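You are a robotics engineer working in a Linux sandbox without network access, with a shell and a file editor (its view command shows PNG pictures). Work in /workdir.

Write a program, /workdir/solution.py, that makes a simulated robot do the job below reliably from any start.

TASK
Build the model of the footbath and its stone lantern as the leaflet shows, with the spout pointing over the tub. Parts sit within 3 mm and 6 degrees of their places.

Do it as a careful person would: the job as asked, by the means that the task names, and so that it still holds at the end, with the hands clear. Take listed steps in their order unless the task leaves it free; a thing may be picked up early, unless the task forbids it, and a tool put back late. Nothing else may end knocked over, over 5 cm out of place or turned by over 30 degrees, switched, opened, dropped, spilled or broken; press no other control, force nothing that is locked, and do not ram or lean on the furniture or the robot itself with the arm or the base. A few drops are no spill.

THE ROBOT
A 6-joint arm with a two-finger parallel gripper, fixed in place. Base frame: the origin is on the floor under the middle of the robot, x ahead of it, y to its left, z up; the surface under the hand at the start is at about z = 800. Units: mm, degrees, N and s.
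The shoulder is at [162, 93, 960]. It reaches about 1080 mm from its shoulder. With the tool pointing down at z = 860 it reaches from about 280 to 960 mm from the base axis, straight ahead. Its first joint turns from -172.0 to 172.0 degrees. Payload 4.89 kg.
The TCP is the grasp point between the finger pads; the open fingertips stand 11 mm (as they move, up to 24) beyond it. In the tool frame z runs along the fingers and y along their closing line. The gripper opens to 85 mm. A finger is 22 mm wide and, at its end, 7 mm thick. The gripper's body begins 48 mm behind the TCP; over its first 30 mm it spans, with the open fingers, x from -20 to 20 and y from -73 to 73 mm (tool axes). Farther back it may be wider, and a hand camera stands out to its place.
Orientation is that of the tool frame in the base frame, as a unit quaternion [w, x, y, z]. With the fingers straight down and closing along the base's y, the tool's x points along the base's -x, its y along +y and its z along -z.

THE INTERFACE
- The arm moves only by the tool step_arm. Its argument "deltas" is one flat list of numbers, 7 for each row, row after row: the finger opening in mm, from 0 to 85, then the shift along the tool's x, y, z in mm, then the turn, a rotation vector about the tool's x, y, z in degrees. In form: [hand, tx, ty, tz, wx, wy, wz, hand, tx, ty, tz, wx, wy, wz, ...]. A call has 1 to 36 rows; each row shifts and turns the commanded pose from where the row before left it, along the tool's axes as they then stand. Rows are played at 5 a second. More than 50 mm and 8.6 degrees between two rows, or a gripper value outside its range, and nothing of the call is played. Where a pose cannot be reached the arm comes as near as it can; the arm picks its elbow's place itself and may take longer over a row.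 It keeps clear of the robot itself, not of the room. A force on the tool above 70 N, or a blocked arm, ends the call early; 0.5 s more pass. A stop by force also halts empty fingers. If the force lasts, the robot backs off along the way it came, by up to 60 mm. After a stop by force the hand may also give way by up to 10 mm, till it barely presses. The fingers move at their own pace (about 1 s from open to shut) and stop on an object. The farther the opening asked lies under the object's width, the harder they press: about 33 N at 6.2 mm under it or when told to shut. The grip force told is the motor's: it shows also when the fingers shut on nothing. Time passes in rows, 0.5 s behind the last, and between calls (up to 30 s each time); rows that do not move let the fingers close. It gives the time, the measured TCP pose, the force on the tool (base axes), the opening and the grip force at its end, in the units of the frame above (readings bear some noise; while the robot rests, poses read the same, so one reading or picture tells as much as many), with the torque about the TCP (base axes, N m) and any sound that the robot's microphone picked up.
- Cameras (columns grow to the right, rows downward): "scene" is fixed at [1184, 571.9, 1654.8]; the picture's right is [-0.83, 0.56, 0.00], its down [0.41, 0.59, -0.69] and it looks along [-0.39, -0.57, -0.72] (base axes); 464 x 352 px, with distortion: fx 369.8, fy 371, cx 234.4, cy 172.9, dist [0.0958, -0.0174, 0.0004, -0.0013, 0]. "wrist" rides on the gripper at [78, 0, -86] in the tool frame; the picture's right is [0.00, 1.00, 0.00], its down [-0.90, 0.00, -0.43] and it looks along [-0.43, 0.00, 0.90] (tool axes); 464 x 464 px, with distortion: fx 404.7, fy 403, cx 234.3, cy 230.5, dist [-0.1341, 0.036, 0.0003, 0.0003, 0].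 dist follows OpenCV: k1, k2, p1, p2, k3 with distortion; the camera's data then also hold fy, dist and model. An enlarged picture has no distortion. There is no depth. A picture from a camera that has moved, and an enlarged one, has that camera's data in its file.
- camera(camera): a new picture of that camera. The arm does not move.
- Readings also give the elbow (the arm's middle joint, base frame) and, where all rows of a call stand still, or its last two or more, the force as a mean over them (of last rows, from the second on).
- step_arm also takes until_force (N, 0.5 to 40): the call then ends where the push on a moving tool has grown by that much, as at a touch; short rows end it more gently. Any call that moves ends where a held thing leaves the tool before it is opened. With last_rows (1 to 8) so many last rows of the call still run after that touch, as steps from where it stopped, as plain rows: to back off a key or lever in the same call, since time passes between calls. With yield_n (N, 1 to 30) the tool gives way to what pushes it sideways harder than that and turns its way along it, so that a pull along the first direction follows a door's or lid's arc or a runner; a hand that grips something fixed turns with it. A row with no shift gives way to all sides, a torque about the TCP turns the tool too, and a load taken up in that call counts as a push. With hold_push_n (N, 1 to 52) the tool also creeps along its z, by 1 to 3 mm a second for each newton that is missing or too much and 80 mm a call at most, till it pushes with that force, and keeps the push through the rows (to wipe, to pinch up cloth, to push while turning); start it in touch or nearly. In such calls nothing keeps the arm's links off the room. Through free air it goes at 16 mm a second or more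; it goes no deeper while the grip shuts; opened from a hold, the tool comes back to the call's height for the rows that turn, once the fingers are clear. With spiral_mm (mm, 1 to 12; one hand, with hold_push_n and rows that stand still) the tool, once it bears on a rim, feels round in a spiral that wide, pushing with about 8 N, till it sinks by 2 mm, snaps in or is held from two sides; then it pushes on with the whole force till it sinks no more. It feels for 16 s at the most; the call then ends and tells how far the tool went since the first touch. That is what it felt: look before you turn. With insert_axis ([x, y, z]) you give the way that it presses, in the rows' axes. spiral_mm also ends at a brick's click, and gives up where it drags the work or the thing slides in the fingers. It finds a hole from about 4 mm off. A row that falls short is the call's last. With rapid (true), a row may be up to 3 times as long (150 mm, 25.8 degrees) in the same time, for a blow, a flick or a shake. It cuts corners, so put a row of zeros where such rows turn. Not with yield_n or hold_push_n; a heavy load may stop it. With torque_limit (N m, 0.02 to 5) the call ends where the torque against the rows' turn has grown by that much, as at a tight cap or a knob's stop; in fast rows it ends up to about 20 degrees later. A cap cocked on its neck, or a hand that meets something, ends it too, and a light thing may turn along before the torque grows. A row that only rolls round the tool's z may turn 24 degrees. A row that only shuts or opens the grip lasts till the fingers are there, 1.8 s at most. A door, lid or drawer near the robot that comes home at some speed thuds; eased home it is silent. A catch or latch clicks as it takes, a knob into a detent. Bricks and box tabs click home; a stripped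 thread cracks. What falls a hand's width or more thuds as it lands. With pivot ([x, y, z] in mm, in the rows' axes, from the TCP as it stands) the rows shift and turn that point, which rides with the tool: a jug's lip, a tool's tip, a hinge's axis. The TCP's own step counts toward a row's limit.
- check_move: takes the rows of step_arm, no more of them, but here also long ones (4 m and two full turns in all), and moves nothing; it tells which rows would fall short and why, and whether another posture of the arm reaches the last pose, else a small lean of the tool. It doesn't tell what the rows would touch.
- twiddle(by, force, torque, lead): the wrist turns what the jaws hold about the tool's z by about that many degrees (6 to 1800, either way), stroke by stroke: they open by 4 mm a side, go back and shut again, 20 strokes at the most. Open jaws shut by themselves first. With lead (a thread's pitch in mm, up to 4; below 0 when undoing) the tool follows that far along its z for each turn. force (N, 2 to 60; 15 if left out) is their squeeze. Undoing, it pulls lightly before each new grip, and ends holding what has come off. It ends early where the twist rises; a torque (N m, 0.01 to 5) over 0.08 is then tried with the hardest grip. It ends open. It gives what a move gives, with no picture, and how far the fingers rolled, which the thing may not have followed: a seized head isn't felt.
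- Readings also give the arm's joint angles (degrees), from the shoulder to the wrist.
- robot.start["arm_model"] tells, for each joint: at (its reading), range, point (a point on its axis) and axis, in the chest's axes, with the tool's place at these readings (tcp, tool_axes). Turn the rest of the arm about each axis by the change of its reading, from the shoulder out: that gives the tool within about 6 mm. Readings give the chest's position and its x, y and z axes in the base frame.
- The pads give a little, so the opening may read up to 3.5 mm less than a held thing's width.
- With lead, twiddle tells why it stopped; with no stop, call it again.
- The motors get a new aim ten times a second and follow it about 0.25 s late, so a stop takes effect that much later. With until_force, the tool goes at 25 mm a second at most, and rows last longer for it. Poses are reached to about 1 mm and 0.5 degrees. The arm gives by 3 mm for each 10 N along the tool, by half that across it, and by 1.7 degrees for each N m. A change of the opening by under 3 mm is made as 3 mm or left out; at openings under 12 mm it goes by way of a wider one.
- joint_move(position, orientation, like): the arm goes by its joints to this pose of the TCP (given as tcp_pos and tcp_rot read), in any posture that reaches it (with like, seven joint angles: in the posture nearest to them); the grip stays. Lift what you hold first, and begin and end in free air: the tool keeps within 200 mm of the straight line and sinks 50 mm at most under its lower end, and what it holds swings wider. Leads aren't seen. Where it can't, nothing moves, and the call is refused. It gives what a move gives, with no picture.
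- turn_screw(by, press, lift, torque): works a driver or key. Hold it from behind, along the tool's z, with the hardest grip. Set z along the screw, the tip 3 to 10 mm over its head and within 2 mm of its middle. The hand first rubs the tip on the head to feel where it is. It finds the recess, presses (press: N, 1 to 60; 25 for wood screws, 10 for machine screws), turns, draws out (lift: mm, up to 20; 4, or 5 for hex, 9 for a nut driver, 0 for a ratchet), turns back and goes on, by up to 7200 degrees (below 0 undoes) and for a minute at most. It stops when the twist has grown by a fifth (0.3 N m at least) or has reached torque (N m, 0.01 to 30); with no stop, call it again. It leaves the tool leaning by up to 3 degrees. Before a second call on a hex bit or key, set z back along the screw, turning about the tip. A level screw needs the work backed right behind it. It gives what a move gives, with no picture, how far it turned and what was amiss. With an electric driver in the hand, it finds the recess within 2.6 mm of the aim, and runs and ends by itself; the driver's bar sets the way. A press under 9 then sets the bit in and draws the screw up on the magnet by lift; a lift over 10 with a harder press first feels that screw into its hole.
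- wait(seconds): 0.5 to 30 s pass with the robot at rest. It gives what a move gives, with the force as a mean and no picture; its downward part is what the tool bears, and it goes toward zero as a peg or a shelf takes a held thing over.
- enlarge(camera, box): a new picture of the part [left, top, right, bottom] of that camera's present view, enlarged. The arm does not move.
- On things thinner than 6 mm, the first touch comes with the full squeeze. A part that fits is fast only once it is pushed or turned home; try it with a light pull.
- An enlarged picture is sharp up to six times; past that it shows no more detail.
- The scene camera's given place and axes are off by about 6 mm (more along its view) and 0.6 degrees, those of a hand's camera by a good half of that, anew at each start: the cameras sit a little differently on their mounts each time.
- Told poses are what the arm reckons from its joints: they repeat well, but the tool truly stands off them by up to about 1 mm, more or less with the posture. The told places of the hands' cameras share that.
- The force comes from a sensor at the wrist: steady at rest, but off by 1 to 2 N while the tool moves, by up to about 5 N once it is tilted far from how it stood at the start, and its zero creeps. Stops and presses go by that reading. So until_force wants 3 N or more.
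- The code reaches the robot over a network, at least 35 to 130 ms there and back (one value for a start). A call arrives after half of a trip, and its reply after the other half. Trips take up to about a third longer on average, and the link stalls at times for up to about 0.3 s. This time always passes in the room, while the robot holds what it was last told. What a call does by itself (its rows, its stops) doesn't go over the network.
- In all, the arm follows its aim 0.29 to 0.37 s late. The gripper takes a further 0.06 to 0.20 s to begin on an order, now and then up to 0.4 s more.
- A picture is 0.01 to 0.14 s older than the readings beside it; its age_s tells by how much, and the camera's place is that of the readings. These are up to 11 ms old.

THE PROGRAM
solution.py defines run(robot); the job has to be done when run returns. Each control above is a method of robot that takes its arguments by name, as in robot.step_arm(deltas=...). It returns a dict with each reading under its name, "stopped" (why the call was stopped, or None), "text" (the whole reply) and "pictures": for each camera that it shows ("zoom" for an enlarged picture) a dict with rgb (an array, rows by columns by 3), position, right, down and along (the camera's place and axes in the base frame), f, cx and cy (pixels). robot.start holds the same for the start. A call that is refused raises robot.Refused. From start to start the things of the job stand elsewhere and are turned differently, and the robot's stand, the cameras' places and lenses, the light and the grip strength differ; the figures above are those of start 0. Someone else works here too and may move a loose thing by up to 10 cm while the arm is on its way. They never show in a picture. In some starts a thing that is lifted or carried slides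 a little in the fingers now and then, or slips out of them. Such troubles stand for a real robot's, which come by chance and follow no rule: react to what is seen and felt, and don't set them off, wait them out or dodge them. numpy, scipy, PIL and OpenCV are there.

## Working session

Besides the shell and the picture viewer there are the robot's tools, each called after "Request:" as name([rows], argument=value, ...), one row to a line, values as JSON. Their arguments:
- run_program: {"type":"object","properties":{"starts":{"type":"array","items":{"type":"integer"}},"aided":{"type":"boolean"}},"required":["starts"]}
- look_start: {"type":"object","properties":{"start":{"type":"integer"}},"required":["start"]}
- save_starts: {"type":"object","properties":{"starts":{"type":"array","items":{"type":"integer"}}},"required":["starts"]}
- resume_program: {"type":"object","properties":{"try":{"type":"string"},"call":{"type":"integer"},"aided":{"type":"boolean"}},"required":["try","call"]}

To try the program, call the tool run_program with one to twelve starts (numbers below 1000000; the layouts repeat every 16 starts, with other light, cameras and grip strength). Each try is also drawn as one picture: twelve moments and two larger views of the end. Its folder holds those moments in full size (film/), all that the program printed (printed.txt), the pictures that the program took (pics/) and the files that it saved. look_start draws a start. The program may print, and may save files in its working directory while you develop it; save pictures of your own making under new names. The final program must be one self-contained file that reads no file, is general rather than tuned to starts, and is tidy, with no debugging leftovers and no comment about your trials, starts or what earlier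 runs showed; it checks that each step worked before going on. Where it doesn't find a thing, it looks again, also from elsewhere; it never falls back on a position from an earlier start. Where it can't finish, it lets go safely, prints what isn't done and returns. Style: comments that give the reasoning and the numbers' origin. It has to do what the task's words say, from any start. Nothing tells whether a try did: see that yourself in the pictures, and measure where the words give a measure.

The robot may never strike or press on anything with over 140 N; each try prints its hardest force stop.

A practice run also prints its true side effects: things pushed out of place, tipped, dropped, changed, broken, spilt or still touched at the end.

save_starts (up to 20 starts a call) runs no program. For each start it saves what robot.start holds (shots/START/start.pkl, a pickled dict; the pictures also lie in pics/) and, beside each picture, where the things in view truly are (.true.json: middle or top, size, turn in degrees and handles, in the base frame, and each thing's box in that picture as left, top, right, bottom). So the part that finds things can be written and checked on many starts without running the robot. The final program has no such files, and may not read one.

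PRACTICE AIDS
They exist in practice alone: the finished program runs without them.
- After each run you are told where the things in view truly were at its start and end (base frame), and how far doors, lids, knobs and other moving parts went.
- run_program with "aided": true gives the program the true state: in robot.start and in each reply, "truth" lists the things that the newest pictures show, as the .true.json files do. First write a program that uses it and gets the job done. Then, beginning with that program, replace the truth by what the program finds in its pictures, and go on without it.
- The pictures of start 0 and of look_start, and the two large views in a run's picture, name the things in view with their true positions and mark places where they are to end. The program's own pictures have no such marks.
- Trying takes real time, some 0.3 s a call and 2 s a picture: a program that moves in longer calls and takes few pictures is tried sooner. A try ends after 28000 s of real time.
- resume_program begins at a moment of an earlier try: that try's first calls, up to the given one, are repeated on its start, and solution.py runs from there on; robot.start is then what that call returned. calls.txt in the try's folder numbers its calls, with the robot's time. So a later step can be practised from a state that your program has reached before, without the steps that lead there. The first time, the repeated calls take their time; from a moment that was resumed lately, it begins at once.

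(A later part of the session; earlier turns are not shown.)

```bash
cd /workdir && cat src/a_head.py src/b_shape.py src/c_arm.py
```

```text
"""Builds the footbath model and its stone lantern in the leaflet's order."""
import contextlib
import itertools
from collections import Counter
from functools import cached_property, lru_cache, partial

import cv2
import numpy as np
from scipy import ndimage
from scipy.spatial import ConvexHull, cKDTree
from scipy.spatial.distance import cdist
from scipy.spatial.transform import Rotation

# ------------------------------------------------------------------ poses
# A pose is a 4 x 4 matrix. Lengths are in mm, angles in degrees.

X, Y, Z = np.eye(3)


def unit(v):
    v = np.asarray(v, float)
    return v / np.maximum(np.linalg.norm(v, axis=-1, keepdims=True), 1e-9)


def shift(x=0.0, y=0.0, z=0.0):
    pose = np.eye(4)
    pose[:3, 3] = x, y, z
    return pose


def turn(x=0.0, y=0.0, z=0.0):
    """The turn by this rotation vector."""
    pose = np.eye(4)
    pose[:3, :3] = cv2.Rodrigues(np.radians([x, y, z]))[0]
    return pose


def frame_at(point, axes=None):
    frame = np.eye(4) if axes is None else axes.copy()
    frame[:3, 3] = point
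    return frame


def inverse(pose):
    out = np.eye(4)
    out[:3, :3] = pose[:3, :3].T
    out[:3, 3] = -pose[:3, 3] @ pose[:3, :3]
    return out


def carry(pose, points):
    return np.asarray(points, float) @ pose[:3, :3].T + pose[:3, 3]


def carry_each(poses, points):
    return points @ poses[:, :3, :3].transpose(0, 2, 1) + poses[:, None, :3, 3]


def rotvec(pose):
    return Rotation.from_matrix(pose[:3, :3]).as_rotvec(degrees=True)


def heading(v):
    return float(np.degrees(np.arctan2(v[1], v[0])))


def angle(a, b):
    return float(np.degrees(np.arccos(np.clip(unit(a) @ unit(b), -1, 1))))


def norm(v):
    return float(np.linalg.norm(v))


def lengths(vectors):
    return np.linalg.norm(vectors, axis=-1)


def nudge(steps):
    """Six numbers (shift, then turn) as a pose, or rows of six as poses."""
    poses = np.tile(np.eye(4), (*steps.shape[:-1], 1, 1))
    poses[..., :3, 3] = steps[..., :3]
    poses[..., :3, :3] = Rotation.from_rotvec(steps[..., 3:], degrees=True).as_matrix()
    return poses


# ----------------------------------------------------------------- shapes

# The paints as ranges of log(red / green), log(blue / green) and log(brightness), each less
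# the table's in the same picture, which cancels the camera's colour cast and exposure.
PAINTS = {
    "red": ((0.45, -0.2, -1.5), (1.3, 0.3, 0.1)),
    "brown": ((0.10, -0.15, -1.8), (0.36, 0.2, -0.55)),
    "slate": ((-0.34, 0.22, -1.5), (-0.12, 0.48, -0.42)),
    "stone": ((-0.26, 0.12, -1.3), (-0.06, 0.34, 0.0)),
    "white": ((-0.24, 0.13, -0.7), (-0.06, 0.34, 0.9)),
    "water": ((-1.8, 0.2, -1.0), (-0.5, 0.7, 0.2)),
    "green": ((-0.8, -0.9, -1.3), (-0.16, -0.05, 0.1)),
    "yellow": ((-0.05, -1.0, -1.0), (0.25, -0.3, 0.4)),
}
GREYS = {"slate", "stone", "white", "plate"}        # shade turns one of these into another


def rect(z, length, width, x=0.0, y=0.0):
    return [(x + a * length / 2, y + b * width / 2, z)
            for a, b in ((-1, -1), (1, -1), (1, 1), (-1, 1))]


def circle(centre, u, v, count=12):
    a = np.linspace(0, 2 * np.pi, count, endpoint=False)[:, None]
    return centre + np.cos(a) * np.asarray(u) + np.sin(a) * np.asarray(v)


class Solid:
    """A convex body skinned over rings of corners. Its edges are rounded by
    `bevel`; on a `smooth` one they show only as its outline."""

    def __init__(self, paint, rings, bevel=0.0, smooth=False):
        rings = np.array(rings, float)
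        levels, n = rings.shape[:2]
        self.paint, self.rings, self.bevel, self.smooth, self.marks = paint, rings, bevel, smooth, []
        self.corners = rings.reshape(-1, 3)
        loops = [list(range(n)), list(range((levels - 1) * n, levels * n))]
        loops += [[k * n + i, k * n + (i + 1) % n, (k + 1) * n + (i + 1) % n, (k + 1) * n + i]
                  for k in range(levels - 1) for i in range(n)]
        self.faces, sides = [], {}
        for loop in loops:
            face = self.corners[loop]
            normal = unit(np.cross(face, np.roll(face, -1, 0)).sum(0))
            normal *= np.sign(normal @ (face[0] - self.corners.mean(0)))
            self.faces.append((face, normal))
            for pair in zip(loop, loop[1:] + loop[:1]):
                sides.setdefault(tuple(sorted(pair)), []).append(normal)
        self.edges = [(self.corners[i], self.corners[j], *two) for (i, j), two in sides.items()]
        self.normals = np.array([normal for _, normal in self.faces])
        self.offsets = np.array([normal @ face[0] for face, normal in self.faces])

    def outside(self, points):
        """About how far the points lie outside (below 0: inside)."""
        return (points @ self.normals.T - self.offsets).max(1)

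    def hides(self, points, eye, grow):
        """Whether the solid, grown by so much, cuts each point's line of sight."""
        depth = points @ self.normals.T - self.offsets - grow
        slope = (eye - points) @ self.normals.T
        slope[np.abs(slope) < 1e-9] = 1e-9
        cut = -depth / slope
        enter = np.where(slope < 0, cut, 0).max(1, initial=0)
        return enter < np.where(slope > 0, cut, 1).min(1, initial=1)


def block(paint, *levels, x=0.0, y=0.0, bevel=0.0):
    """An upright solid through rectangles, each given as (z, length, width)."""
    return Solid(paint, [rect(*level, x, y) for level in levels], bevel)


def prism(paint, outline, length, bevel=0.0):
    """An outline of (y, z) corners drawn out along x."""
    return Solid(paint, [[(x, y, z) for y, z in outline] for x in (-length / 2, length / 2)], bevel)


def spread(corners, spacing):
    """Points all over a convex face, its edges included."""
    corners = np.asarray(corners, float)
    u = unit(corners[1] - corners[0])
    v = np.cross(unit(np.cross(u, corners[2] - corners[1])), u)
    flat = (corners - corners[0]) @ np.stack([u, v], 1)
    axes = [np.arange(lo + spacing / 2, hi, spacing) for lo, hi in zip(flat.min(0), flat.max(0))]
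    grid = np.stack(np.meshgrid(*axes), -1).reshape(-1, 2)
    for a, b in zip(flat, np.roll(flat, -1, 0)):
        grid = grid[(grid - a) @ [a[1] - b[1], b[0] - a[0]] > 0]
    rim = [np.linspace(a, b, int(norm(b - a) / spacing) + 1, endpoint=False)
           for a, b in zip(corners, np.roll(corners, -1, 0))]
    return np.vstack(rim + [corners[0] + grid @ np.stack([u, v])])


class Shape:
    """A kind of thing, upright, with its origin under its middle.

    marks: (paint, corners, normal) of holes and painted patches.
    turns: into how many like positions a full turn about z brings it.
    flats: pairs of faces for the pads, as (axis across them, low corner, high corner),
        and for slanting ones the frame in which these are given.
    """

    def __init__(self, name, solids, marks=(), turns=1, flats=(), reversible=False):
        self.name, self.solids, self.turns, self.flats = name, solids, turns, flats
        self.marks = [(paint, np.array(corners, float), n) for paint, corners, n in marks]
        for solid in solids:
            solid.marks = [mark for mark in self.marks if solid.outside(mark[1]).max() < 0.5]
        self.paints = {solid.paint for solid in solids} | {mark[0] for mark in marks}
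        self.corners = np.vstack([solid.corners for solid in solids])
        self.middle = middle_of(self.corners)
        self.painted = np.vstack([solid.corners for solid in solids if solid.paint in PAINTS]
                                 + [corners for paint, corners, _ in self.marks if paint in PAINTS] or [self.corners])
        self.paint_middle, self.paint_length = middle_of(self.painted), np.ptp(self.painted, axis=0).max()
        self.radius = np.linalg.norm(self.corners - self.middle, axis=1).max()
        self.height = self.corners[:, 2].max()
        self.likes = [turn(z=360 * k / turns) for k in range(turns)]
        if reversible:
            self.likes += [like @ shift(z=self.height) @ turn(x=180) for like in self.likes]
        faces = [face for solid in solids for face, _ in solid.faces]
        self.skin = np.vstack([spread(face, max(3, self.radius / 30)) for face in faces])
        self.rough = thin_out(self.skin, max(8, self.radius / 14))
        self._sample_edges()

    def _sample_edges(self):
        edges = [(*edge, solid.bevel, solid.smooth) for solid in self.solids
                 for edge in solid.edges if edge[2] @ edge[3] < 0.999]
        edges += [(a, b, n, n, 0.0, False) for _, corners, n in self.marks
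                  for a, b in zip(corners, np.roll(corners, -1, 0))]
        # Short edges are sampled more densely: they alone fix a beam along its length.
        samples = [(a + (b - a) * t, unit(b - a), *rest) for a, b, *rest in edges
                   for t in np.linspace(0, 1, int(norm(b - a) ** 0.65) + 3)[1:-1]]
        self.edge_points = [np.array(column) for column in zip(*samples)]

    def outside(self, points):
        return np.min([solid.outside(points) for solid in self.solids], 0)

    def tilt(self, pose):
        """How far from upright it is at that pose."""
        return min(angle((pose @ like)[:3, 2], Z) for like in self.likes)

    def apart(self, pose, other):
        """How far its corners are from each other at the two poses, like positions counting as one."""
        return lengths(carry_each(pose @ np.array(self.likes), self.corners) - carry(other, self.corners)).max(1).min()

    @cached_property
    def girths(self):
        """How far it reaches from each of its axes."""
        return np.array([lengths(np.cross(self.corners - self.middle, axis)).max() for axis in (X, Y, Z)])

    def filling(self, paints):
        """Some points on its faces of these paints, a little way in from their outline."""
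        points = [spread(0.85 * corners + 0.15 * corners.mean(0), 3) for paint, corners, _ in self.marks if paint in paints]
        for solid in self.solids:
            skin = np.vstack([spread(face, 3) for face, _ in solid.faces])
            points += [skin - 2 * unit(skin - solid.corners.mean(0))] * (solid.paint in paints)
        points = np.vstack(points)
        # Each next one is the farthest from those before it, so the corners are among them.
        picks, apart = [], lengths(points - self.middle)
        for _ in range(60):
            picks.append(points[apart.argmax()])
            apart = np.minimum(apart, lengths(points - picks[-1]))
        return np.array(picks)

    @cached_property
    def balance(self):
        """About where the centre of mass is."""
        return np.average([solid.corners.mean(0) for solid in self.solids], 0,
                          [ConvexHull(solid.corners).volume for solid in self.solids])

    @cached_property
    def rests(self):
        """The ways in which it can lie on the table, upright first: on each face
        of its hull that has the centre of mass above it."""
        hull = ConvexHull(self.corners).equations
        rests = [shift(z=TABLE)]
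        for plane in hull:
            up = -plane[:3]
            under = self.balance + up * (plane[:3] @ self.balance + plane[3])
            known = any(angle(up, like[:3, :3] @ rest[2, :3]) < 2 for rest in rests for like in self.likes)
            if not known and (hull[:, :3] @ under + hull[:, 3]).max() < 0.01:
                axis = unit(np.cross(up, Z)) if up[2] > -0.999 else X
                rests.append(shift(z=TABLE - plane[3]) @ turn(*axis * angle(up, Z)))
        return rests

    def nearest_rest(self, pose, rests=None):
        """Of its rests, or of these, the one that takes the least tipping from that pose."""
        return max((rest @ like for rest in rests or self.rests for like in self.likes),
                   key=lambda rest: rest[2, :3] @ pose[2, :3])


def middle_of(points):
    return (points.min(0) + points.max(0)) / 2


def thin_out(points, cell):
    return points[np.unique(np.round(points / cell), axis=0, return_index=True)[1]]


def hole(z, length, width, x=0.0, y=0.0, normal=Z):
    return "hole", rect(z, length, width, x, y), normal


def patches(paint, y, x_range, z_range, turns):
    """A patch on the side at y, repeated round the z axis."""
    (x0, x1), (z0, z1) = x_range, z_range
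    corners = [(x0, y, z0), (x1, y, z0), (x1, y, z1), (x0, y, z1)]
    ways = [turn(z=360 * k / turns) for k in range(turns)]
    return [(paint, carry(way, corners), way[:3, 1]) for way in ways]


def foot(paint, length, width, top=10.0, x=0.0, taper=3.5):
    """A chamfered tenon that points down."""
    return block(paint, (0, length - taper, width - taper), (2.5, length, width), (top, length, width), x=x)


def peg(paint, bottom, top, tip, chamfer):
    """A chamfered tenon that points up."""
    return block(paint, (bottom, 8, 8), (top - chamfer, 8, 8), (top, tip, tip))


def beam(name, paint, length, mortises):
    marks = [hole(z, size, 8.6, x, normal=normal) for x, size in mortises
             for z, normal in ((0, -Z), (11, Z))]
    flats = [(axis, (-length / 2, -8, 0), (length / 2, 8, 11)) for axis in (1, 2)]
    return Shape(name, [block(paint, (0, length, 16), (11, length, 16))], marks, 2, flats, True)


# The kit's sizes, measured by fitting these shapes to enlarged pictures from several sides.
TABLE = 800.0
DECK = 18.0     # the base's upper face over the table
BASE = Shape(
    "base", [block("plate", (2, 230, 144), (DECK, 230, 144), x=22)],
    [hole(DECK, 9.4, 9.4, x, y) for x, y in ((-58, -42), (-58, 42), (58, -42), (58, 42), (-50, 0), (112, -44))]
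    + [hole(DECK, 6.5, 16.5, x, y) for x in (-26, 26) for y in (-34, 34)]
    + [("plate", rect(DECK, 76.7, 40.9), Z),
       ("green", circle((110.3, 26, DECK + 0.2), 19.8 * X, 33.7 * Y, 24), Z)])
TUB = Shape(
    "tub", [block("wood", (0, 72.5, 36.5), (2.5, 76, 40), (17, 76, 40))],
    [("water", rect(17, 67, 31), Z)], 2,
    [(1, (-38, -20, 2.5), (38, 20, 17)), (0, (-38, -20, 2.5), (38, 20, 17))])
SPOUT = Shape(
    "spout",
    [foot("green", 9, 9), block("green", (10, 14, 14), (40, 14, 14), bevel=2.5),
     Solid("green", [circle(centre, (0.72, 0, 2.91), 3 * Y) for centre in ((6, 0, 33.4), (23.3, 0, 29.1))],
           smooth=True)],
    flats=[(1, (-6, -7, 11), (6, 7, 39)), (0, (-7, -6, 11), (7, 6, 27))])
BENCH = Shape(
    "bench",
    [foot("red", 6, 15.8, 17, x, 2.6) for x in (-26, 26)] + [block("red", (17, 70, 15.8), (25, 70, 15.8), bevel=0.7)],
    turns=2, flats=[(axis, (-35, -8, 17), (35, 8, 25)) for axis in (1, 0)])
POST = Shape(
    "post",
    [foot("brown", 9, 9), block("brown", (10, 14, 14), (72, 14, 14), bevel=0.6), peg("brown", 72, 93.5, 4, 3)],
    turns=4, flats=[(axis, (-7, -7, 10), (7, 7, 72)) for axis in (0, 1)])
SHORT_BEAM = beam("short beam", "red", 114, ((-42, 8.6), (0, 24.4), (42, 8.6)))
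LONG_BEAM = beam("long beam", "brown", 160, ((-58, 8.6), (58, 8.6)))
GABLE = Shape(
    "gable",
    [foot("brown", 24, 8), block("white", (10, 65, 12), (26.4, 65, 12), (41, 16, 12)), peg("brown", 41, 51, 4, 3)],
    [mark for x, top in ((-19, 32), (0, 41), (19, 32)) for mark in patches("brown", 6.2, (x - 2, x + 2), (10, top), 2)],
< truncated lines 344-400 >
...) for y in (42, -42)]
    + [(GABLE, shift(x, 0, DECK + 63) @ turn(z=90), 10) for x in (58, -58)]
    + [(LONG_BEAM, shift(0, 0, DECK + 104), 10), (ROOF, shift(0, 0, DECK + 76), 6),
       (VENT, shift(0, 0, DECK + 118.5), 10), (PILLAR, shift(112, -44, DECK - 10), 10),
       (LIGHT_BOX, shift(112, -44, DECK + 28), 7.5), (HAT, shift(112, -44, DECK + 48), 7)])
KIT = [shape for shape, _, _ in STEPS]


class Body:
    """A thing in the room. `seat` is its place on the base once it is built in."""

    def __init__(self, shape, pose):
        self.shape, self.pose, self.seat = shape, pose, None

    @property
    def middle(self):
        return carry(self.pose, self.shape.middle)

    @property
    def corners(self):
        return carry(self.pose, self.shape.corners)

    def settled(self):
        """The same resting on the table, if it is within 2.5 mm of that."""
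        rest = self.shape.nearest_rest(self.pose)
        rest = turn(z=heading((self.pose @ inverse(rest))[:3, 0])) @ rest
        rest = shift(*(self.middle - carry(rest, self.shape.middle))[:2]) @ rest
        return Body(self.shape, rest) if self.shape.apart(rest, self.pose) < 2.5 else self

    def depth_in(self, others):
        """How far it reaches into the table or any of the others."""
        points = carry(self.pose, self.shape.skin)
        near = [other for other in others if norm(other.middle - self.middle) < other.shape.radius + self.shape.radius]
        return max([TABLE - points[:, 2].min()]
                   + [-other.shape.outside(carry(inverse(other.pose), points)).min() for other in near])

    def pinned(self, others):
        """Whether it would run into any of the others if lifted straight up."""
        points, rises = carry(self.pose, self.shape.skin), np.arange(3, 60, 4)[:, None]
        for other in others:
            lifted = points[other.overhangs(points), None] + rises * Z
            depths = -other.shape.outside(carry(inverse(other.pose), lifted.reshape(-1, 3))).reshape(-1, len(rises))
            if (depths[depths[:, 0] < 1] > 1.8).any():      # what is inside from the start belongs to a joint
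                return True
        return False

    def overhangs(self, points, margin=0.0):
        """Which points lie within its outline as seen from above."""
        sides = ConvexHull(self.corners[:, :2]).equations
        return (points[:, :2] @ sides[:, :2].T + sides[:, 2]).max(1) < margin


def without(bodies, *left_out):
    return [body for body in bodies if body not in left_out]


# ---------------------------------------------------------------- the arm

# Lengths as robot.start["arm_model"] tells them.
SHOULDER = np.array([60.0, 0.0, 960.0])     # on the first joint's axis
UPPER_ARM, FOREARM, WRIST_ASIDE, WRIST_LINK, WRIST_TO_TCP = 425.0, 392.0, 134.0, 100.0, 242.1
DOWN = turn(y=180)
LINK_MARGIN = 16.0      # the leaflet's top, which the links pass, is known to about 10 mm
TRAVEL_HEIGHT = 130.0   # from here up, hand and load pass over any loose part, wherever it has got to


class Trouble(Exception):
    """A step did not work out; the message says how."""


class Dropped(Trouble):
    """The held part has left the fingers."""


class Bumped(Trouble):
    """The hand has met something that was not expected there."""


class OutOfReach(Trouble):
    """The robot would not take a pose that seemed to be within its reach."""


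class Misfit(Trouble):
    """A part does not go into its joint."""


class Lost(Trouble):
    """Trying again would not help."""


def posture(tool):
    """The last joint's angle and the links as (end, end, radius), elbow up;
    None where that is out of reach or near a joint's end or a singular posture."""
    along = tool[:3, 2]
    wrist = tool[:3, 3] - WRIST_TO_TCP * along
    out = wrist - SHOULDER
    if np.hypot(*out[:2]) < 300:
        return None
    first = np.arctan2(out[1], out[0]) - np.arcsin(WRIST_ASIDE / np.hypot(*out[:2]))
    ahead = np.array([np.cos(first), np.sin(first), 0])
    aside = np.array([-ahead[1], ahead[0], 0])
    link = unit((along @ ahead) * Z - along[2] * ahead)
    knuckle = wrist - WRIST_LINK * link
    r, h = (knuckle - SHOULDER) @ ahead, knuckle[2] - SHOULDER[2]
    bend = (r * r + h * h - UPPER_ARM ** 2 - FOREARM ** 2) / (2 * UPPER_ARM * FOREARM)
    if not -0.74 < bend < 0.975 or abs(along @ aside) > 0.93:     # elbow within 13 to 138 degrees
        return None
    second = np.arctan2(r, h) - np.arctan2(FOREARM * np.sqrt(1 - bend ** 2), UPPER_ARM + FOREARM * bend)
    elbow = SHOULDER + UPPER_ARM * (np.sin(second) * ahead + np.cos(second) * Z)
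    if (elbow + 138 * aside)[0] < -105:     # by check_move, the upper arm meets the robot's mast at x = -145
        return None
    roll = np.degrees(np.arctan2(link @ tool[:3, 1], -link @ tool[:3, 0]))
    forearm_end = knuckle - 127 * aside
    return roll, [(SHOULDER + 138 * aside, elbow + 138 * aside, 62), (elbow, elbow + 160 * aside, 68),
                  (elbow, forearm_end, 64), (forearm_end - 20 * aside, knuckle, 62), (knuckle, wrist, 55),
                  (wrist, tool[:3, 3] - 110 * along, 48)]


def fingertip(opening):
    """How far the tips stand beyond the TCP: they swing on 57 mm links, from 11 to 24 mm."""
    return min(24.0, np.sqrt(57.15 ** 2 - (opening / 2 - 5) ** 2) - 32.1)


def hand_boxes(opening):
    """The half of the hand at y > 0 as boxes (low corner, high corner), from the stated
    sizes and from pictures: pad, finger, two links, body, barrel, the lug
    behind it, and the camera with its stalk and 6 mm to spare."""
    y, tip = opening / 2, fingertip(opening)
    return np.array([[(-11, y, tip - 38), (11, y + 7.5, tip)],
                     [(-8, y + 7, tip - 38), (8, y + 15, tip - 4)],
                     [(-20, y + 2, -48), (20, y + 24, tip - 34)],
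                     [(-20, y + 2, -48), (20, min(73, y + 42), tip - 46)],
                     [(-20, 0, -80), (20, 73, -48)],
                     [(-38, 0, -145), (38, 40, -74)],
                     [(-60, 0, -126), (-38, 22, -78)],
                     [(38, 0, -128), (110, 26, -70)]])


def hand_gap(points, opening):
    """The least distance from the hand of points given in the tool's frame."""
    points = np.column_stack([points[:, 0], np.abs(points[:, 1]), points[:, 2]])
    points = points[((points > (-85, -1, -170)) & (points < (135, 100, 50))).all(1)]
    gap = 25.0
    for low, high in hand_boxes(opening) if len(points) else ():
        beyond = np.maximum(np.maximum(low - points, points - high), 0)
        gap = min(gap, np.sqrt(np.einsum("ij,ij->i", beyond, beyond).min()))
    return gap


def hand_height(tool, opening, boxes=slice(None)):
    """The height over the table of the lowest corner of the hand, or of some of its boxes."""
    up = np.array([tool[2, 0], -abs(tool[2, 1]), tool[2, 2]])
    return tool[2, 3] + (hand_boxes(opening)[boxes] * up).min(1).sum(1).min() - TABLE


def between(start, end, stride=42.0, swing=7.5):
    """Poses from after start to end, a row apart. The hand rolls the way that
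    keeps the last joint within its range."""
    ends = posture(start), posture(end)
    lean = unit(np.cross(start[:3, 2], end[:3, 2])) * angle(start[:3, 2], end[:3, 2])
    twist = heading((inverse(turn(*lean) @ start) @ end)[:3, 0])
    if all(ends):
        twist += 360 * round((ends[1][0] - ends[0][0] - twist) / 360)
    way = end[:3, 3] - start[:3, 3]
    count = int(max(norm(way) / stride, np.hypot(norm(lean), twist) / swing)) + 1
    poses = []
    for t in np.arange(1, count + 1) / count:
        pose = turn(*lean * t) @ start @ turn(z=twist * t)
        pose[:3, 3] = start[:3, 3] + way * t
        poses.append(pose)
    return poses


def through(stations, stride=42.0):
    return [pose for leg in zip(stations, stations[1:]) for pose in between(*leg, stride)]


class Room:
    """What the arm has to keep clear of, as points on the things' faces."""

    def __init__(self, bodies):
        none = [np.zeros((0, 3))]
        self.skin = np.vstack(none + [carry(body.pose, body.shape.skin) for body in bodies])
        self.rough = np.vstack(none + [carry(body.pose, body.shape.rough) for body in bodies])
        self.tall = self.rough[self.rough[:, 2] > TABLE + 60]
        self.tree = cKDTree(self.rough)

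    def link_gap(self, tool, roll_limit=168.0):
        """How far the arm's links are from the things and the table; below 0 out of reach."""
        found = posture(tool)
        if not found or abs(found[0]) > roll_limit:
            return -np.inf
        gap = np.inf
        for a, b, radius in found[1]:
            offsets = self.tall - a
            offsets -= np.clip(offsets @ (b - a) / ((b - a) @ (b - a)), 0, 1)[:, None] * (b - a)
            nearest = np.sqrt(np.einsum("ij,ij->i", offsets, offsets).min(initial=1e9))
            gap = min(gap, min(nearest, a[2] - TABLE, b[2] - TABLE) - radius)
        return gap

    def gap(self, tool, opening):
        """The hand's distance from the things, up to 25 mm."""
        return hand_gap(carry(inverse(tool), self.skin), opening)

    def free(self, tool, opening, load, margin, link_margin=0.0):
        """Whether arm, hand and load (points in the tool's frame) pass here."""
        if hand_height(tool, opening) < margin or self.link_gap(tool, 173.0) < max(margin, link_margin):
            return False
        if hand_gap(carry(inverse(tool), self.rough), opening) < margin:
            return False
        if load is None:
            return True
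        load = carry(tool, load)
        return (load[:, 2].min() > TABLE + margin
                and self.tree.query(load, distance_upper_bound=margin)[0].min() >= margin)

    def route(self, start, end, opening, load=None, bypass=(), tight=False):
        """A clear way as a list of poses, or None. It keeps 20 mm off everything, less only near its
        two ends; a tight way keeps half of that, and may wind. It goes over the points
        of the bypass, or the last of them, where that spares it a climb."""
        link_margin = min(LINK_MARGIN, self.link_gap(start, 180.0)) - 4

        def clear(pose):
            from_ends = pose[:3, 3] - (start[:3, 3], end[:3, 3])
            travelled = lengths(from_ends).min()
            if pose[2, 3] < TABLE + TRAVEL_HEIGHT - 1 and lengths(from_ends[:, :2]).min() > 90:
                return False
            return travelled < 1 or self.free(pose, opening, load, min(20.0, 1 + travelled / 4) / (1 + tight), link_margin)

        def passable(*stations):
            return all(map(clear, stations)) and all(clear(pose) for pose in through(stations, 18.0))

        ways = self._windings(start, end, passable) if tight else self._detours(start, end, bypass)
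        return next((through([start, *way, end]) for way in ways if passable(start, *way, end)), None)

    @staticmethod
    def _windings(start, end, passable):
        """Grows a tree of random steps from each end, and yields the ways on which the two meet."""
        random, trees = np.random.default_rng(0), ([[start]], [[end]])
        for side in (0, 1) * 300:
            branch = trees[side][random.integers(len(trees[side]))]
            step = nudge(random.normal((0, 0, 20, 0, 0, 0), (35, 35, 35, 8, 8, 15)))
            pose = frame_at(branch[-1][:3, 3] + step[:3, 3], step @ branch[-1])
            if passable(branch[-1], pose):
                trees[side].append(branch + [pose])
                if passable(trees[0][-1][-1], trees[1][-1][-1]):
                    yield trees[0][-1][1:] + trees[1][-1][:0:-1]

    @staticmethod
    def _detours(start, end, bypass):
        """Yields plain ways, the low and short ones first."""
        def raised(pose, z, inward):
            toward = unit((SHOULDER - pose[:3, 3]) * (1, 1, 0))
            rise = max(0.0, z - pose[2, 3])
            return [shift(*(rise * (Z + inward * toward))) @ pose] if rise > 1 else []

        if norm(start[:2, 3] - end[:2, 3]) < 40:
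            yield []
        heights = TABLE + np.array([TRAVEL_HEIGHT, 170, 210, 250, 300, 350, 400])
        direct, options = between(start, end, 10.0), []
        for z, first in itertools.product(heights, range(len(bypass) + 1)):
            spots = np.array([start[:3, 3], *bypass[first:], end[:3, 3]])[:, :2]
            gone = np.cumsum(lengths(np.diff(spots, axis=0)) + 1)
            options.append((gone[-1] + 2.5 * z, z, [frame_at((*spot, z), direct[int(far / gone[-1] * len(direct))])
                                                    for spot, far in zip(spots[1:-1], gone)]))
        for (_, z, vias), inward in itertools.product(sorted(options, key=lambda option: option[0]), (0.0, 0.4, 1.0)):
            yield raised(start, z, inward) + vias + raised(end, z, inward)
        for z, share, radius in itertools.product(heights[1:], (0.5, 0.0, 0.99), (700, 780, 600)):
            via = direct[int(share * len(direct))].copy()
            toward = unit((direct[len(direct) // 2][:3, 3] - SHOULDER) * (1, 1, 0))
            via[:3, 3] = *(SHOULDER + radius * toward)[:2], z
            for lift, inward in ((z, 0.0), (z, 0.5), (heights[0], 0.4)):
                yield raised(start, lift, inward) + [via] + raised(end, lift, inward)


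class Arm:
    """Turns poses into rows and keeps the last readings."""

    def __init__(self, robot):
        self.robot = robot
        self.asked = 85.0       # the opening that the rows ask for
        self._read(robot.start)

    def _read(self, reply):
        w, x, y, z = reply["tcp_rot"]
        self.tool = shift(*reply["tcp_pos"])
        self.tool[:3, :3] = Rotation.from_quat([x, y, z, w]).as_matrix()
        self.opening, self.roll = reply["opening"], reply["joint angles"][-1]
        self.lost_hold = "left the tool" in (reply.get("stopped") or "")
        self.force = np.array(reply.get("mean force", reply["ft_force"]))

    def play(self, poses, still=2, **options):
        """Goes through the poses, then stands for some rows so that the arm stops
        ringing. Returns why it was stopped, or None."""
        poses = list(poses) or [self.tool]
        poses += poses[-1:] * still
        while poses:
            poses = between(self.tool, poses[0], 48.0, 8.3) + poses[1:]
            batch, poses = poses[:36], poses[36:]
            steps = [inverse(a) @ b for a, b in zip([self.tool] + batch, batch)]
            rows = [float(n) for step in steps for n in (self.asked, *step[:3, 3], *rotvec(step))]
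            reply = self.robot.step_arm(deltas=rows, **options)
            self._read(reply)
            if reply["stopped"]:
                return reply["stopped"]
            if "out of reach" in reply["text"]:
                raise OutOfReach("the arm fell short")
        return None

    def line(self, goal, stride=42.0, still=2, **options):
        return self.play(between(self.tool, goal, stride), still, **options)

    def fingers(self, opening):
        self.asked = float(np.clip(opening, 0, 85))
        self.play([], still=2)
```

```bash
cd /workdir && sed -n 255,325p src/b_shape.py; cat src/d_view.py
```

```text
LONG_BEAM = beam("long beam", "brown", 160, ((-58, 8.6), (58, 8.6)))
GABLE = Shape(
    "gable",
    [foot("brown", 24, 8), block("white", (10, 65, 12), (26.4, 65, 12), (41, 16, 12)), peg("brown", 41, 51, 4, 3)],
    [mark for x, top in ((-19, 32), (0, 41), (19, 32)) for mark in patches("brown", 6.2, (x - 2, x + 2), (10, top), 2)],
    2, [(1, (-16, -6, 10), (16, 6, 39)), (0, (-32.5, -6, 10), (32.5, 6, 26.4))])
ROOF = Shape(
    "roof",
    [prism("slate", [(9.5 * s, 34.5), (66 * s, 0), (66 * s, 5), (12 * s, 36.5)], 172) for s in (-1, 1)]
    + [block("slate", (33, 172, 24), (52.5, 172, 24))],
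    [hole(52.5, 25.2, 10.6)], 2,
    [(1, (-86, -12, 40), (86, 12, 52.5))]
    + [(2, (-12, -30, -2.2), (12, 0, 2.2), turn(z=way) @ shift(0, 66, 2.5) @ turn(x=-31)) for way in (0, 180)])
# Upside down, the roof is taken by a slope and stood on the other eave, 10 degrees past its balance.
ROOF.rests.append(shift(z=TABLE) @ turn(x=56) @ shift(y=66))
VENT = Shape(
    "steam vent",
    [foot("brown", 24, 10), block("white", (10, 36, 22), (23, 36, 22)),
     prism("slate", [(-16, 23), (16, 23), (16, 31), (0, 38), (-16, 31)], 46, 0.7)],
    turns=2, flats=[(1, (-23, -16, 23), (23, 16, 31)), (0, (-23, -14, 23), (23, 14, 34))])
PILLAR = Shape(
    "stone pillar",
    [foot("stone", 9, 9), block("stone", (10, 16, 16), (38, 16, 16), bevel=1.6), peg("stone", 38, 45.5, 4.6, 2.4)],
    turns=4, flats=[(axis, (-8, -8, 11), (8, 8, 37)) for axis in (0, 1)])
LIGHT_BOX = Shape(
    "light box", [block("stone", (0, 24, 24), (20, 24, 24), bevel=1.0), peg("stone", 20, 27, 4.6, 2.4)],
    patches("yellow", 12.2, (-5.5, 5.5), (6, 16), 4) + [hole(0, 8.6, 8.6, normal=-Z)],
    4, [(axis, (-12, -12, 0), (12, 12, 20)) for axis in (0, 1)])
HAT = Shape(
    "stone hat",
    [block("stone", (0, 36, 36), (9, 36, 36), (18, 7, 7), bevel=0.6),
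     Solid("stone", [circle(z * Z, r * X, r * Y) for z, r in ((17.5, 3.6), (20, 4.7), (22.4, 4.1), (27, 0.5))],
           smooth=True)],
    [hole(0, 8.6, 8.6, normal=-Z)], 4, [(axis, (-18, -18, 0), (18, 18, 9)) for axis in (0, 1)])
RACK = Shape(
    "rack", [block("wood", (0, 190, 130), (18, 190, 130))],
    [hole(18, length, 10.5, x, -45) for x, length in ((-75, 10.5), (-25, 10.5), (60, 25.2))])
# The leaflet is an A3 sheet on a board that leans back by 30 degrees, with a foot behind it.
LEAFLET = Shape(
    "leaflet", [prism("white", [(0, 0), (4, 0), (153, 262), (149, 264)], 422),
                block("white", (0, 422, 188), (2, 422, 188), y=98)])
# The fully open pads in the tool's frame: dark rubber on bright plates, with rounded tips.
PADS = Shape(
    "pads", [block("pad", (-28, 22, 6.65), (8.3, 22, 6.65), (10.4, 18, 6.65), y=y) for y in (-46.18, 46.18)],
    [("pad", [(11.05, side * y, z) for y, z in ((44.4, -28), (49.5, -28), (49.5, 8.3), (44.4, 8.3))], X)
     for side in (-1, 1)])

RACKED = ([(POST, shift(x, 45, 8)) for x in (-75, -25, 25, 75)]
          + [(GABLE, shift(x, 0, 8)) for x in (-50, 50)])
# The posts shade the rack to their own colour, so the full rack is found by its edges alone.
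FULL_RACK = Shape(
    "rack", RACK.solids + [Solid("wood", carry(pose, solid.rings), solid.bevel)
                           for shape, pose in RACKED for solid in shape.solids], RACK.marks)

# The leaflet's steps 2 to 13: the part, its place on the base, and how deep its joint is.
# The tub goes in before the spout, whose pipe (its x axis) then points over it.
STEPS = (
    [(TUB, shift(0, 0, DECK - 6), 6), (SPOUT, shift(-50, 0, DECK - 10), 10)]
    + [(BENCH, shift(0, y, DECK - 6), 6) for y in (34, -34)]
    + [(POST, shift(x, y, DECK - 10), 10) for y in (42, -42) for x in (58, -58)]
    + [(SHORT_BEAM, shift(x, 0, DECK + 62) @ turn(z=90), 21.5) for x in (-58, 58)]
    + [(LONG_BEAM, shift(0, y, DECK + 73), 10.5) for y in (42, -42)]
    + [(GABLE, shift(x, 0, DECK + 63) @ turn(z=90), 10) for x in (58, -58)]
    + [(LONG_BEAM, shift(0, 0, DECK + 104), 10), (ROOF, shift(0, 0, DECK + 76), 6),
       (VENT, shift(0, 0, DECK + 118.5), 10), (PILLAR, shift(112, -44, DECK - 10), 10),
       (LIGHT_BOX, shift(112, -44, DECK + 28), 7.5), (HAT, shift(112, -44, DECK + 48), 7)])
KIT = [shape for shape, _, _ in STEPS]


class Body:
    """A thing in the room. `seat` is its place on the base once it is built in."""


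# --------------------------------------------------------------- pictures

def camera_pose(picture):
    pose = shift(*picture["position"])
    left, _, right = np.linalg.svd(np.stack([picture[k] for k in ("right", "down", "along")], 1))
    pose[:3, :3] = left @ right
    return pose


def distance_from(mask):
    """How many pixels each pixel is from the mask."""
    return cv2.distanceTransform((~mask).astype(np.uint8), cv2.DIST_L2, 3).clip(0, 99)


def finger_solids(opening):
    return [block("hand", (low[2], *(high - low)[:2]), (high[2], *(high - low)[:2]), y=side * (low[1] + high[1]) / 2)
            for low, high in hand_boxes(opening)[:4] for side in (-1, 1)]


class Sight:
    """What the wrist camera sees, or would see, with the tool at some pose."""

    def __init__(self, tool, pose, f, centre, size, fingers):
        self.tool, self.pose, self.f, self.fingers = tool, pose, f, fingers
        self.centre, self.size = np.array(centre), np.array(size)

    @property
    def eye(self):
        return self.pose[:3, 3]

    def project(self, points):
        local = (points - self.eye) @ self.pose[:3, :3]
        return local[..., :2] / np.maximum(local[..., 2:], 5.0) * self.f + self.centre

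    def ground(self, pixels, z):
        """Where the pixels' lines of sight meet the level z."""
        flat = (np.asarray(pixels, float) - self.centre) / self.f
        rays = flat @ self.pose[:3, :2].T + self.pose[:3, 2]
        return self.eye + rays * ((z - self.eye[2]) / np.minimum(rays[..., 2:], -0.05))

    def scale(self, point):
        """Pixels to the mm at that point."""
        return self.f / np.maximum((point - self.eye) @ self.pose[:3, 2], 5.0)

    def within(self, pixels, border=3):
        return ((pixels >= border) & (pixels < self.size - 1 - border)).all(-1)

    def hidden(self, points, others):
        """Which points lie behind the fingers or other bodies."""
        hidden = np.zeros(len(points), bool)
        if not len(points):
            return hidden
        middle = points.mean(0)
        width, sight = np.linalg.norm(points - middle, axis=1).max(), unit(self.eye - middle)
        groups = [(body.shape.solids, body.pose, -0.5) for body in others
                  if norm(np.cross(body.middle - middle, sight)) < width + body.shape.radius]
        for solids, pose, grow in groups + [(self.fingers, self.tool, 0.4)]:
            local, eye = carry(inverse(pose), points), carry(inverse(pose), self.eye)
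            for solid in solids:
                hidden |= solid.hides(local, eye, grow)
        return hidden

    def shows(self, points, others, border=3):
        return self.within(self.project(points), border) & ~self.hidden(points, others)

    def outline(self, body, others=()):
        """Points on the body's visible edges, the edges' directions, and which of them
        are sure to show (outlines and marks, unlike creases within one colour)."""
        points, along, n1, n2, bevel, smooth = body.shape.edge_points
        eye = carry(inverse(body.pose), self.eye)
        sight = unit(eye - points)
        front, back = np.sort([(sight * n).sum(1) for n in (n1, n2)], 0)[::-1]
        rim = back < 0
        # A rounded edge shows where the line of sight grazes it.
        graze = unit(np.cross(along, sight))
        graze *= np.sign((graze * (n1 + n2)).sum(1, keepdims=True))
        fold = (n1 * n2).sum(1, keepdims=True)
        seen = points + bevel[:, None] * (np.where(rim[:, None], graze, unit(n1 + n2)) - (n1 + n2) / (1 + fold))
        seen = carry(body.pose, seen)
        keep = np.flatnonzero((front > 0.05) & (rim | ~smooth & (back > 0.1)) & self.within(self.project(seen)))
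        for solid in body.shape.solids:
            keep = keep[~solid.hides(points[keep], eye, -0.05)]
        keep = keep[~self.hidden(seen[keep], others)]
        return seen[keep], along[keep] @ body.pose[:3, :3].T, (rim | (fold[:, 0] > 0.999))[keep]

    def outlines(self, bodies, others):
        """The same for several bodies together."""
        return [np.concatenate(column) for column in zip(*(self.outline(body, without(bodies, body) + others) for body in bodies))]

    def cover(self, bodies, fingers=False):
        """The mask of the pixels that these bodies take up."""
        mask = np.zeros(self.size[::-1], np.uint8)
        groups = [(body.shape.solids, body.pose) for body in bodies]
        for solids, pose in groups + [(self.fingers, self.tool)] * fingers:
            for solid in solids:
                pixels = self.project(carry(pose, solid.corners)).round().astype(np.int32)
                cv2.fillConvexPoly(mask, cv2.convexHull(pixels), 1)
        return mask > 0

    def painted(self, bodies, paints=tuple(PAINTS)):
        """The mask of the pixels where the bodies show one of these paints."""
        mask = np.zeros(self.size[::-1], np.uint8)
        for body in sorted(bodies, key=lambda body: body.middle[2]):
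            eye = carry(inverse(body.pose), self.eye)
            for solid in sorted(body.shape.solids, key=lambda solid: -norm(solid.corners.mean(0) - eye)):
                for paint, corners, normal in [(solid.paint, *face) for face in solid.faces] + solid.marks:
                    if normal @ (eye - corners[0]) > 0:
                        pixels = self.project(carry(body.pose, corners)).round().astype(np.int32)
                        cv2.fillConvexPoly(mask, pixels, int(paint in paints))
        return mask > 0

    def traced(self, bodies):
        """The mask of the pixels on and beside the bodies' visible edges."""
        mask = np.zeros(self.size[::-1], np.uint8)
        for body in bodies:
            points, along, _ = self.outline(body, without(bodies, body))
            reach = 0.5 * (2 * body.shape.radius) ** 0.35       # half the spacing of its edge points
            strokes = self.project(np.stack([points - reach * along, points + reach * along], 1))
            cv2.polylines(mask, list(strokes.round().astype(np.int32)), False, 1, 5)
        return mask > 0

    def sample(self, image, points):
        u, v = np.moveaxis(np.clip(self.project(points).round().astype(int), 0, self.size - 1), -1, 0)
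        return image[v, u]


class View(Sight):
    """A picture of the wrist camera, without distortion. `mount` is the camera's pose on the tool."""

    def __init__(self, picture, tool, mount, opening, tint):
        self.rgb, self.tint = picture["rgb"], tint
        centre = np.array([picture["cx"], picture["cy"]]) - 0.5     # told from the pixels' corners
        super().__init__(tool, tool @ mount, float(picture["f"]), centre, self.rgb.shape[1::-1],
                         finger_solids(opening))
        if "dist" in picture:
            lens, ideal = (np.array([[self.f, 0, centre[0]], [0, fy, centre[1]], [0, 0, 1]])
                           for fy in (picture["fy"], self.f))
            maps = cv2.initUndistortRectifyMap(lens, np.array(picture["dist"], float), None, ideal,
                                               self.rgb.shape[1::-1], cv2.CV_32FC1)
            self.rgb = cv2.remap(self.rgb, *maps, cv2.INTER_CUBIC, borderMode=cv2.BORDER_REPLICATE)
        self.smooth = cv2.GaussianBlur(self.rgb.astype(np.float32), (0, 0), 0.9)
        self._paints = {}

    @cached_property
    def tones(self):
        logs = np.log(self.smooth + 6)      # 6 grey levels keep the grain out of dark places
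        return np.dstack([logs[..., 0] - logs[..., 1], logs[..., 2] - logs[..., 1], logs.mean(2)])

    @cached_property
    def table_tone(self):
        """The middle of the tones that lie near the table's known tint."""
        tones, tone = self.tones[::4, ::4].reshape(-1, 3), np.array([*self.tint, 4.9])
        for reach in (0.12, 0.08):
            near = (np.linalg.norm(tones[:, :2] - tone[:2], axis=1) < reach) & (tones[:, 2] > 4.0)
            if near.mean() > 0.02:
                tone = np.median(tones[near], 0)
        return tone.astype(np.float32)

    def paint(self, names):
        """How well each pixel fits one of these paints, from 0 to 1."""
        names = frozenset(names).intersection(PAINTS)
        if names not in self._paints:
            tones, best = self.tones - self.table_tone, np.zeros(self.size[::-1], np.float32)
            for low, high in np.float32([PAINTS[name] for name in names]):
                beyond = np.maximum(np.maximum(low - tones, tones - high), 0) / np.float32([0.05, 0.06, 0.18])
                best = np.maximum(best, np.exp(-np.einsum("ijk,ijk->ij", beyond, beyond)))
            self._paints[names] = best
        return self._paints[names]

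    def edges_across(self, points, along, reach):
        """Looks for edges up to `reach` mm to either side of each point. Returns the
        directions looked in, and the offsets (mm) and strengths (0 to 1) of the three best."""
        pixels = self.project(points)
        tangent = unit(self.project(points + 0.1 * along) - pixels)
        normal = tangent[:, ::-1] * (1, -1)
        across = unit(np.cross(along, self.eye - points))
        gain = ((self.project(points + 0.1 * across) - pixels) * normal).sum(1) / 0.1
        half = int(max(2.0, reach * np.median(np.abs(gain)))) + 2
        steps = np.arange(-half, half + 0.1, 0.5)
        grid = pixels[:, None] + steps[:, None] * normal[:, None]
        profile = np.mean([cv2.remap(self.smooth, (grid + k * tangent[:, None]).astype(np.float32), None,
                                     cv2.INTER_CUBIC, borderMode=cv2.BORDER_REPLICATE) for k in (-2, 0, 2)], 0)
        slope = np.linalg.norm(profile[:, 2:] - profile[:, :-2], axis=2)
        before, here, after = slope[:, :-2], slope[:, 1:-1], slope[:, 2:]
        # Grain gives slopes of about 1 grey level a pixel, soft shadows 2 % of the brightness.
        faint = 1.5 + 0.03 * profile[:, 2:-2].mean(2)
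        strength = ((here >= before) & (here > after)) * here ** 2 / (here ** 2 + faint ** 2)
        offsets = steps[2:-2] + 0.25 * (before - after) / np.minimum(before - 2 * here + after, -1e-6)
        best = np.argsort(-strength, 1)[:, :3]
        return (across, np.take_along_axis(offsets, best, 1) / gain[:, None],
                np.take_along_axis(strength, best, 1))

    @cached_property
    def edges(self):
        """A mask of the edges for each of 8 directions."""
        level = 1.5 + 0.03 * self.smooth.mean(2, keepdims=True)
        dx, dy = (cv2.Sobel(self.smooth, cv2.CV_32F, k, 1 - k) * (12.5 / level) for k in (1, 0))
        edges = cv2.Canny(dx.astype(np.int16), dy.astype(np.int16), 45, 90, L2gradient=True) > 0
        twice = np.arctan2(-2 * (dx * dy).sum(2), (dy * dy - dx * dx).sum(2))
        return np.array([edges & (np.cos(twice - k * np.pi / 4) > 0.72) for k in range(8)])

    @cached_property
    def edge_distances(self):
        return np.array([distance_from(mask) for mask in self.edges])


class Eyes:
    """Takes the wrist camera's pictures."""

    def __init__(self, robot, arm):
        self.robot, self.arm = robot, arm
        self.lens = robot.start["pictures"]["wrist"]
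        self.told_mount = self.mount = inverse(arm.tool) @ camera_pose(self.lens)
        self.tint = np.zeros(2)     # the table's log(red / green) and log(blue / green)

    def _view(self, picture):
        # The told places of camera and TCP disagree by up to 1 mm. The arm is steered
        # by the TCP's, so the pictures go by that too.
        tool = frame_at(self.arm.tool[:3, 3], camera_pose(picture) @ inverse(self.told_mount))
        return View(picture, tool, self.mount, self.arm.opening, self.tint)

    def sight(self, tool, opening):
        return Sight(tool, tool @ self.mount, self.lens["f"], (self.lens["cx"], self.lens["cy"]),
                     self.lens["rgb"].shape[1::-1], finger_solids(opening))

    def wide(self):
        return self._view(self.robot.camera(camera="wrist")["pictures"]["wrist"])

    def close(self, points, margin):
        """A picture enlarged round these points, with about so many mm to spare."""
        sight = self.sight(self.arm.tool, self.arm.opening)
        flat = np.clip((sight.project(points) - sight.centre) / sight.f, -0.7, 0.7)
        pixels = flat * (1 + self.lens["dist"][0] * (flat ** 2).sum(1, keepdims=True)) * sight.f + sight.centre
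        low, high = np.clip([pixels.min(0), pixels.max(0)], 0, sight.size)
        side = max((high - low).max() + 2 * margin * np.median(sight.scale(points)), sight.size[0] / 6)
        if side > 0.85 * sight.size[0]:
            return self.wide()
        corner = np.clip((low + high - side) / 2, 0, sight.size - side)
        box = [int(n) for n in (*corner, *(corner.astype(int) + side))]
        return self._view(self.robot.enlarge(camera="wrist", box=box)["pictures"]["zoom"])
```

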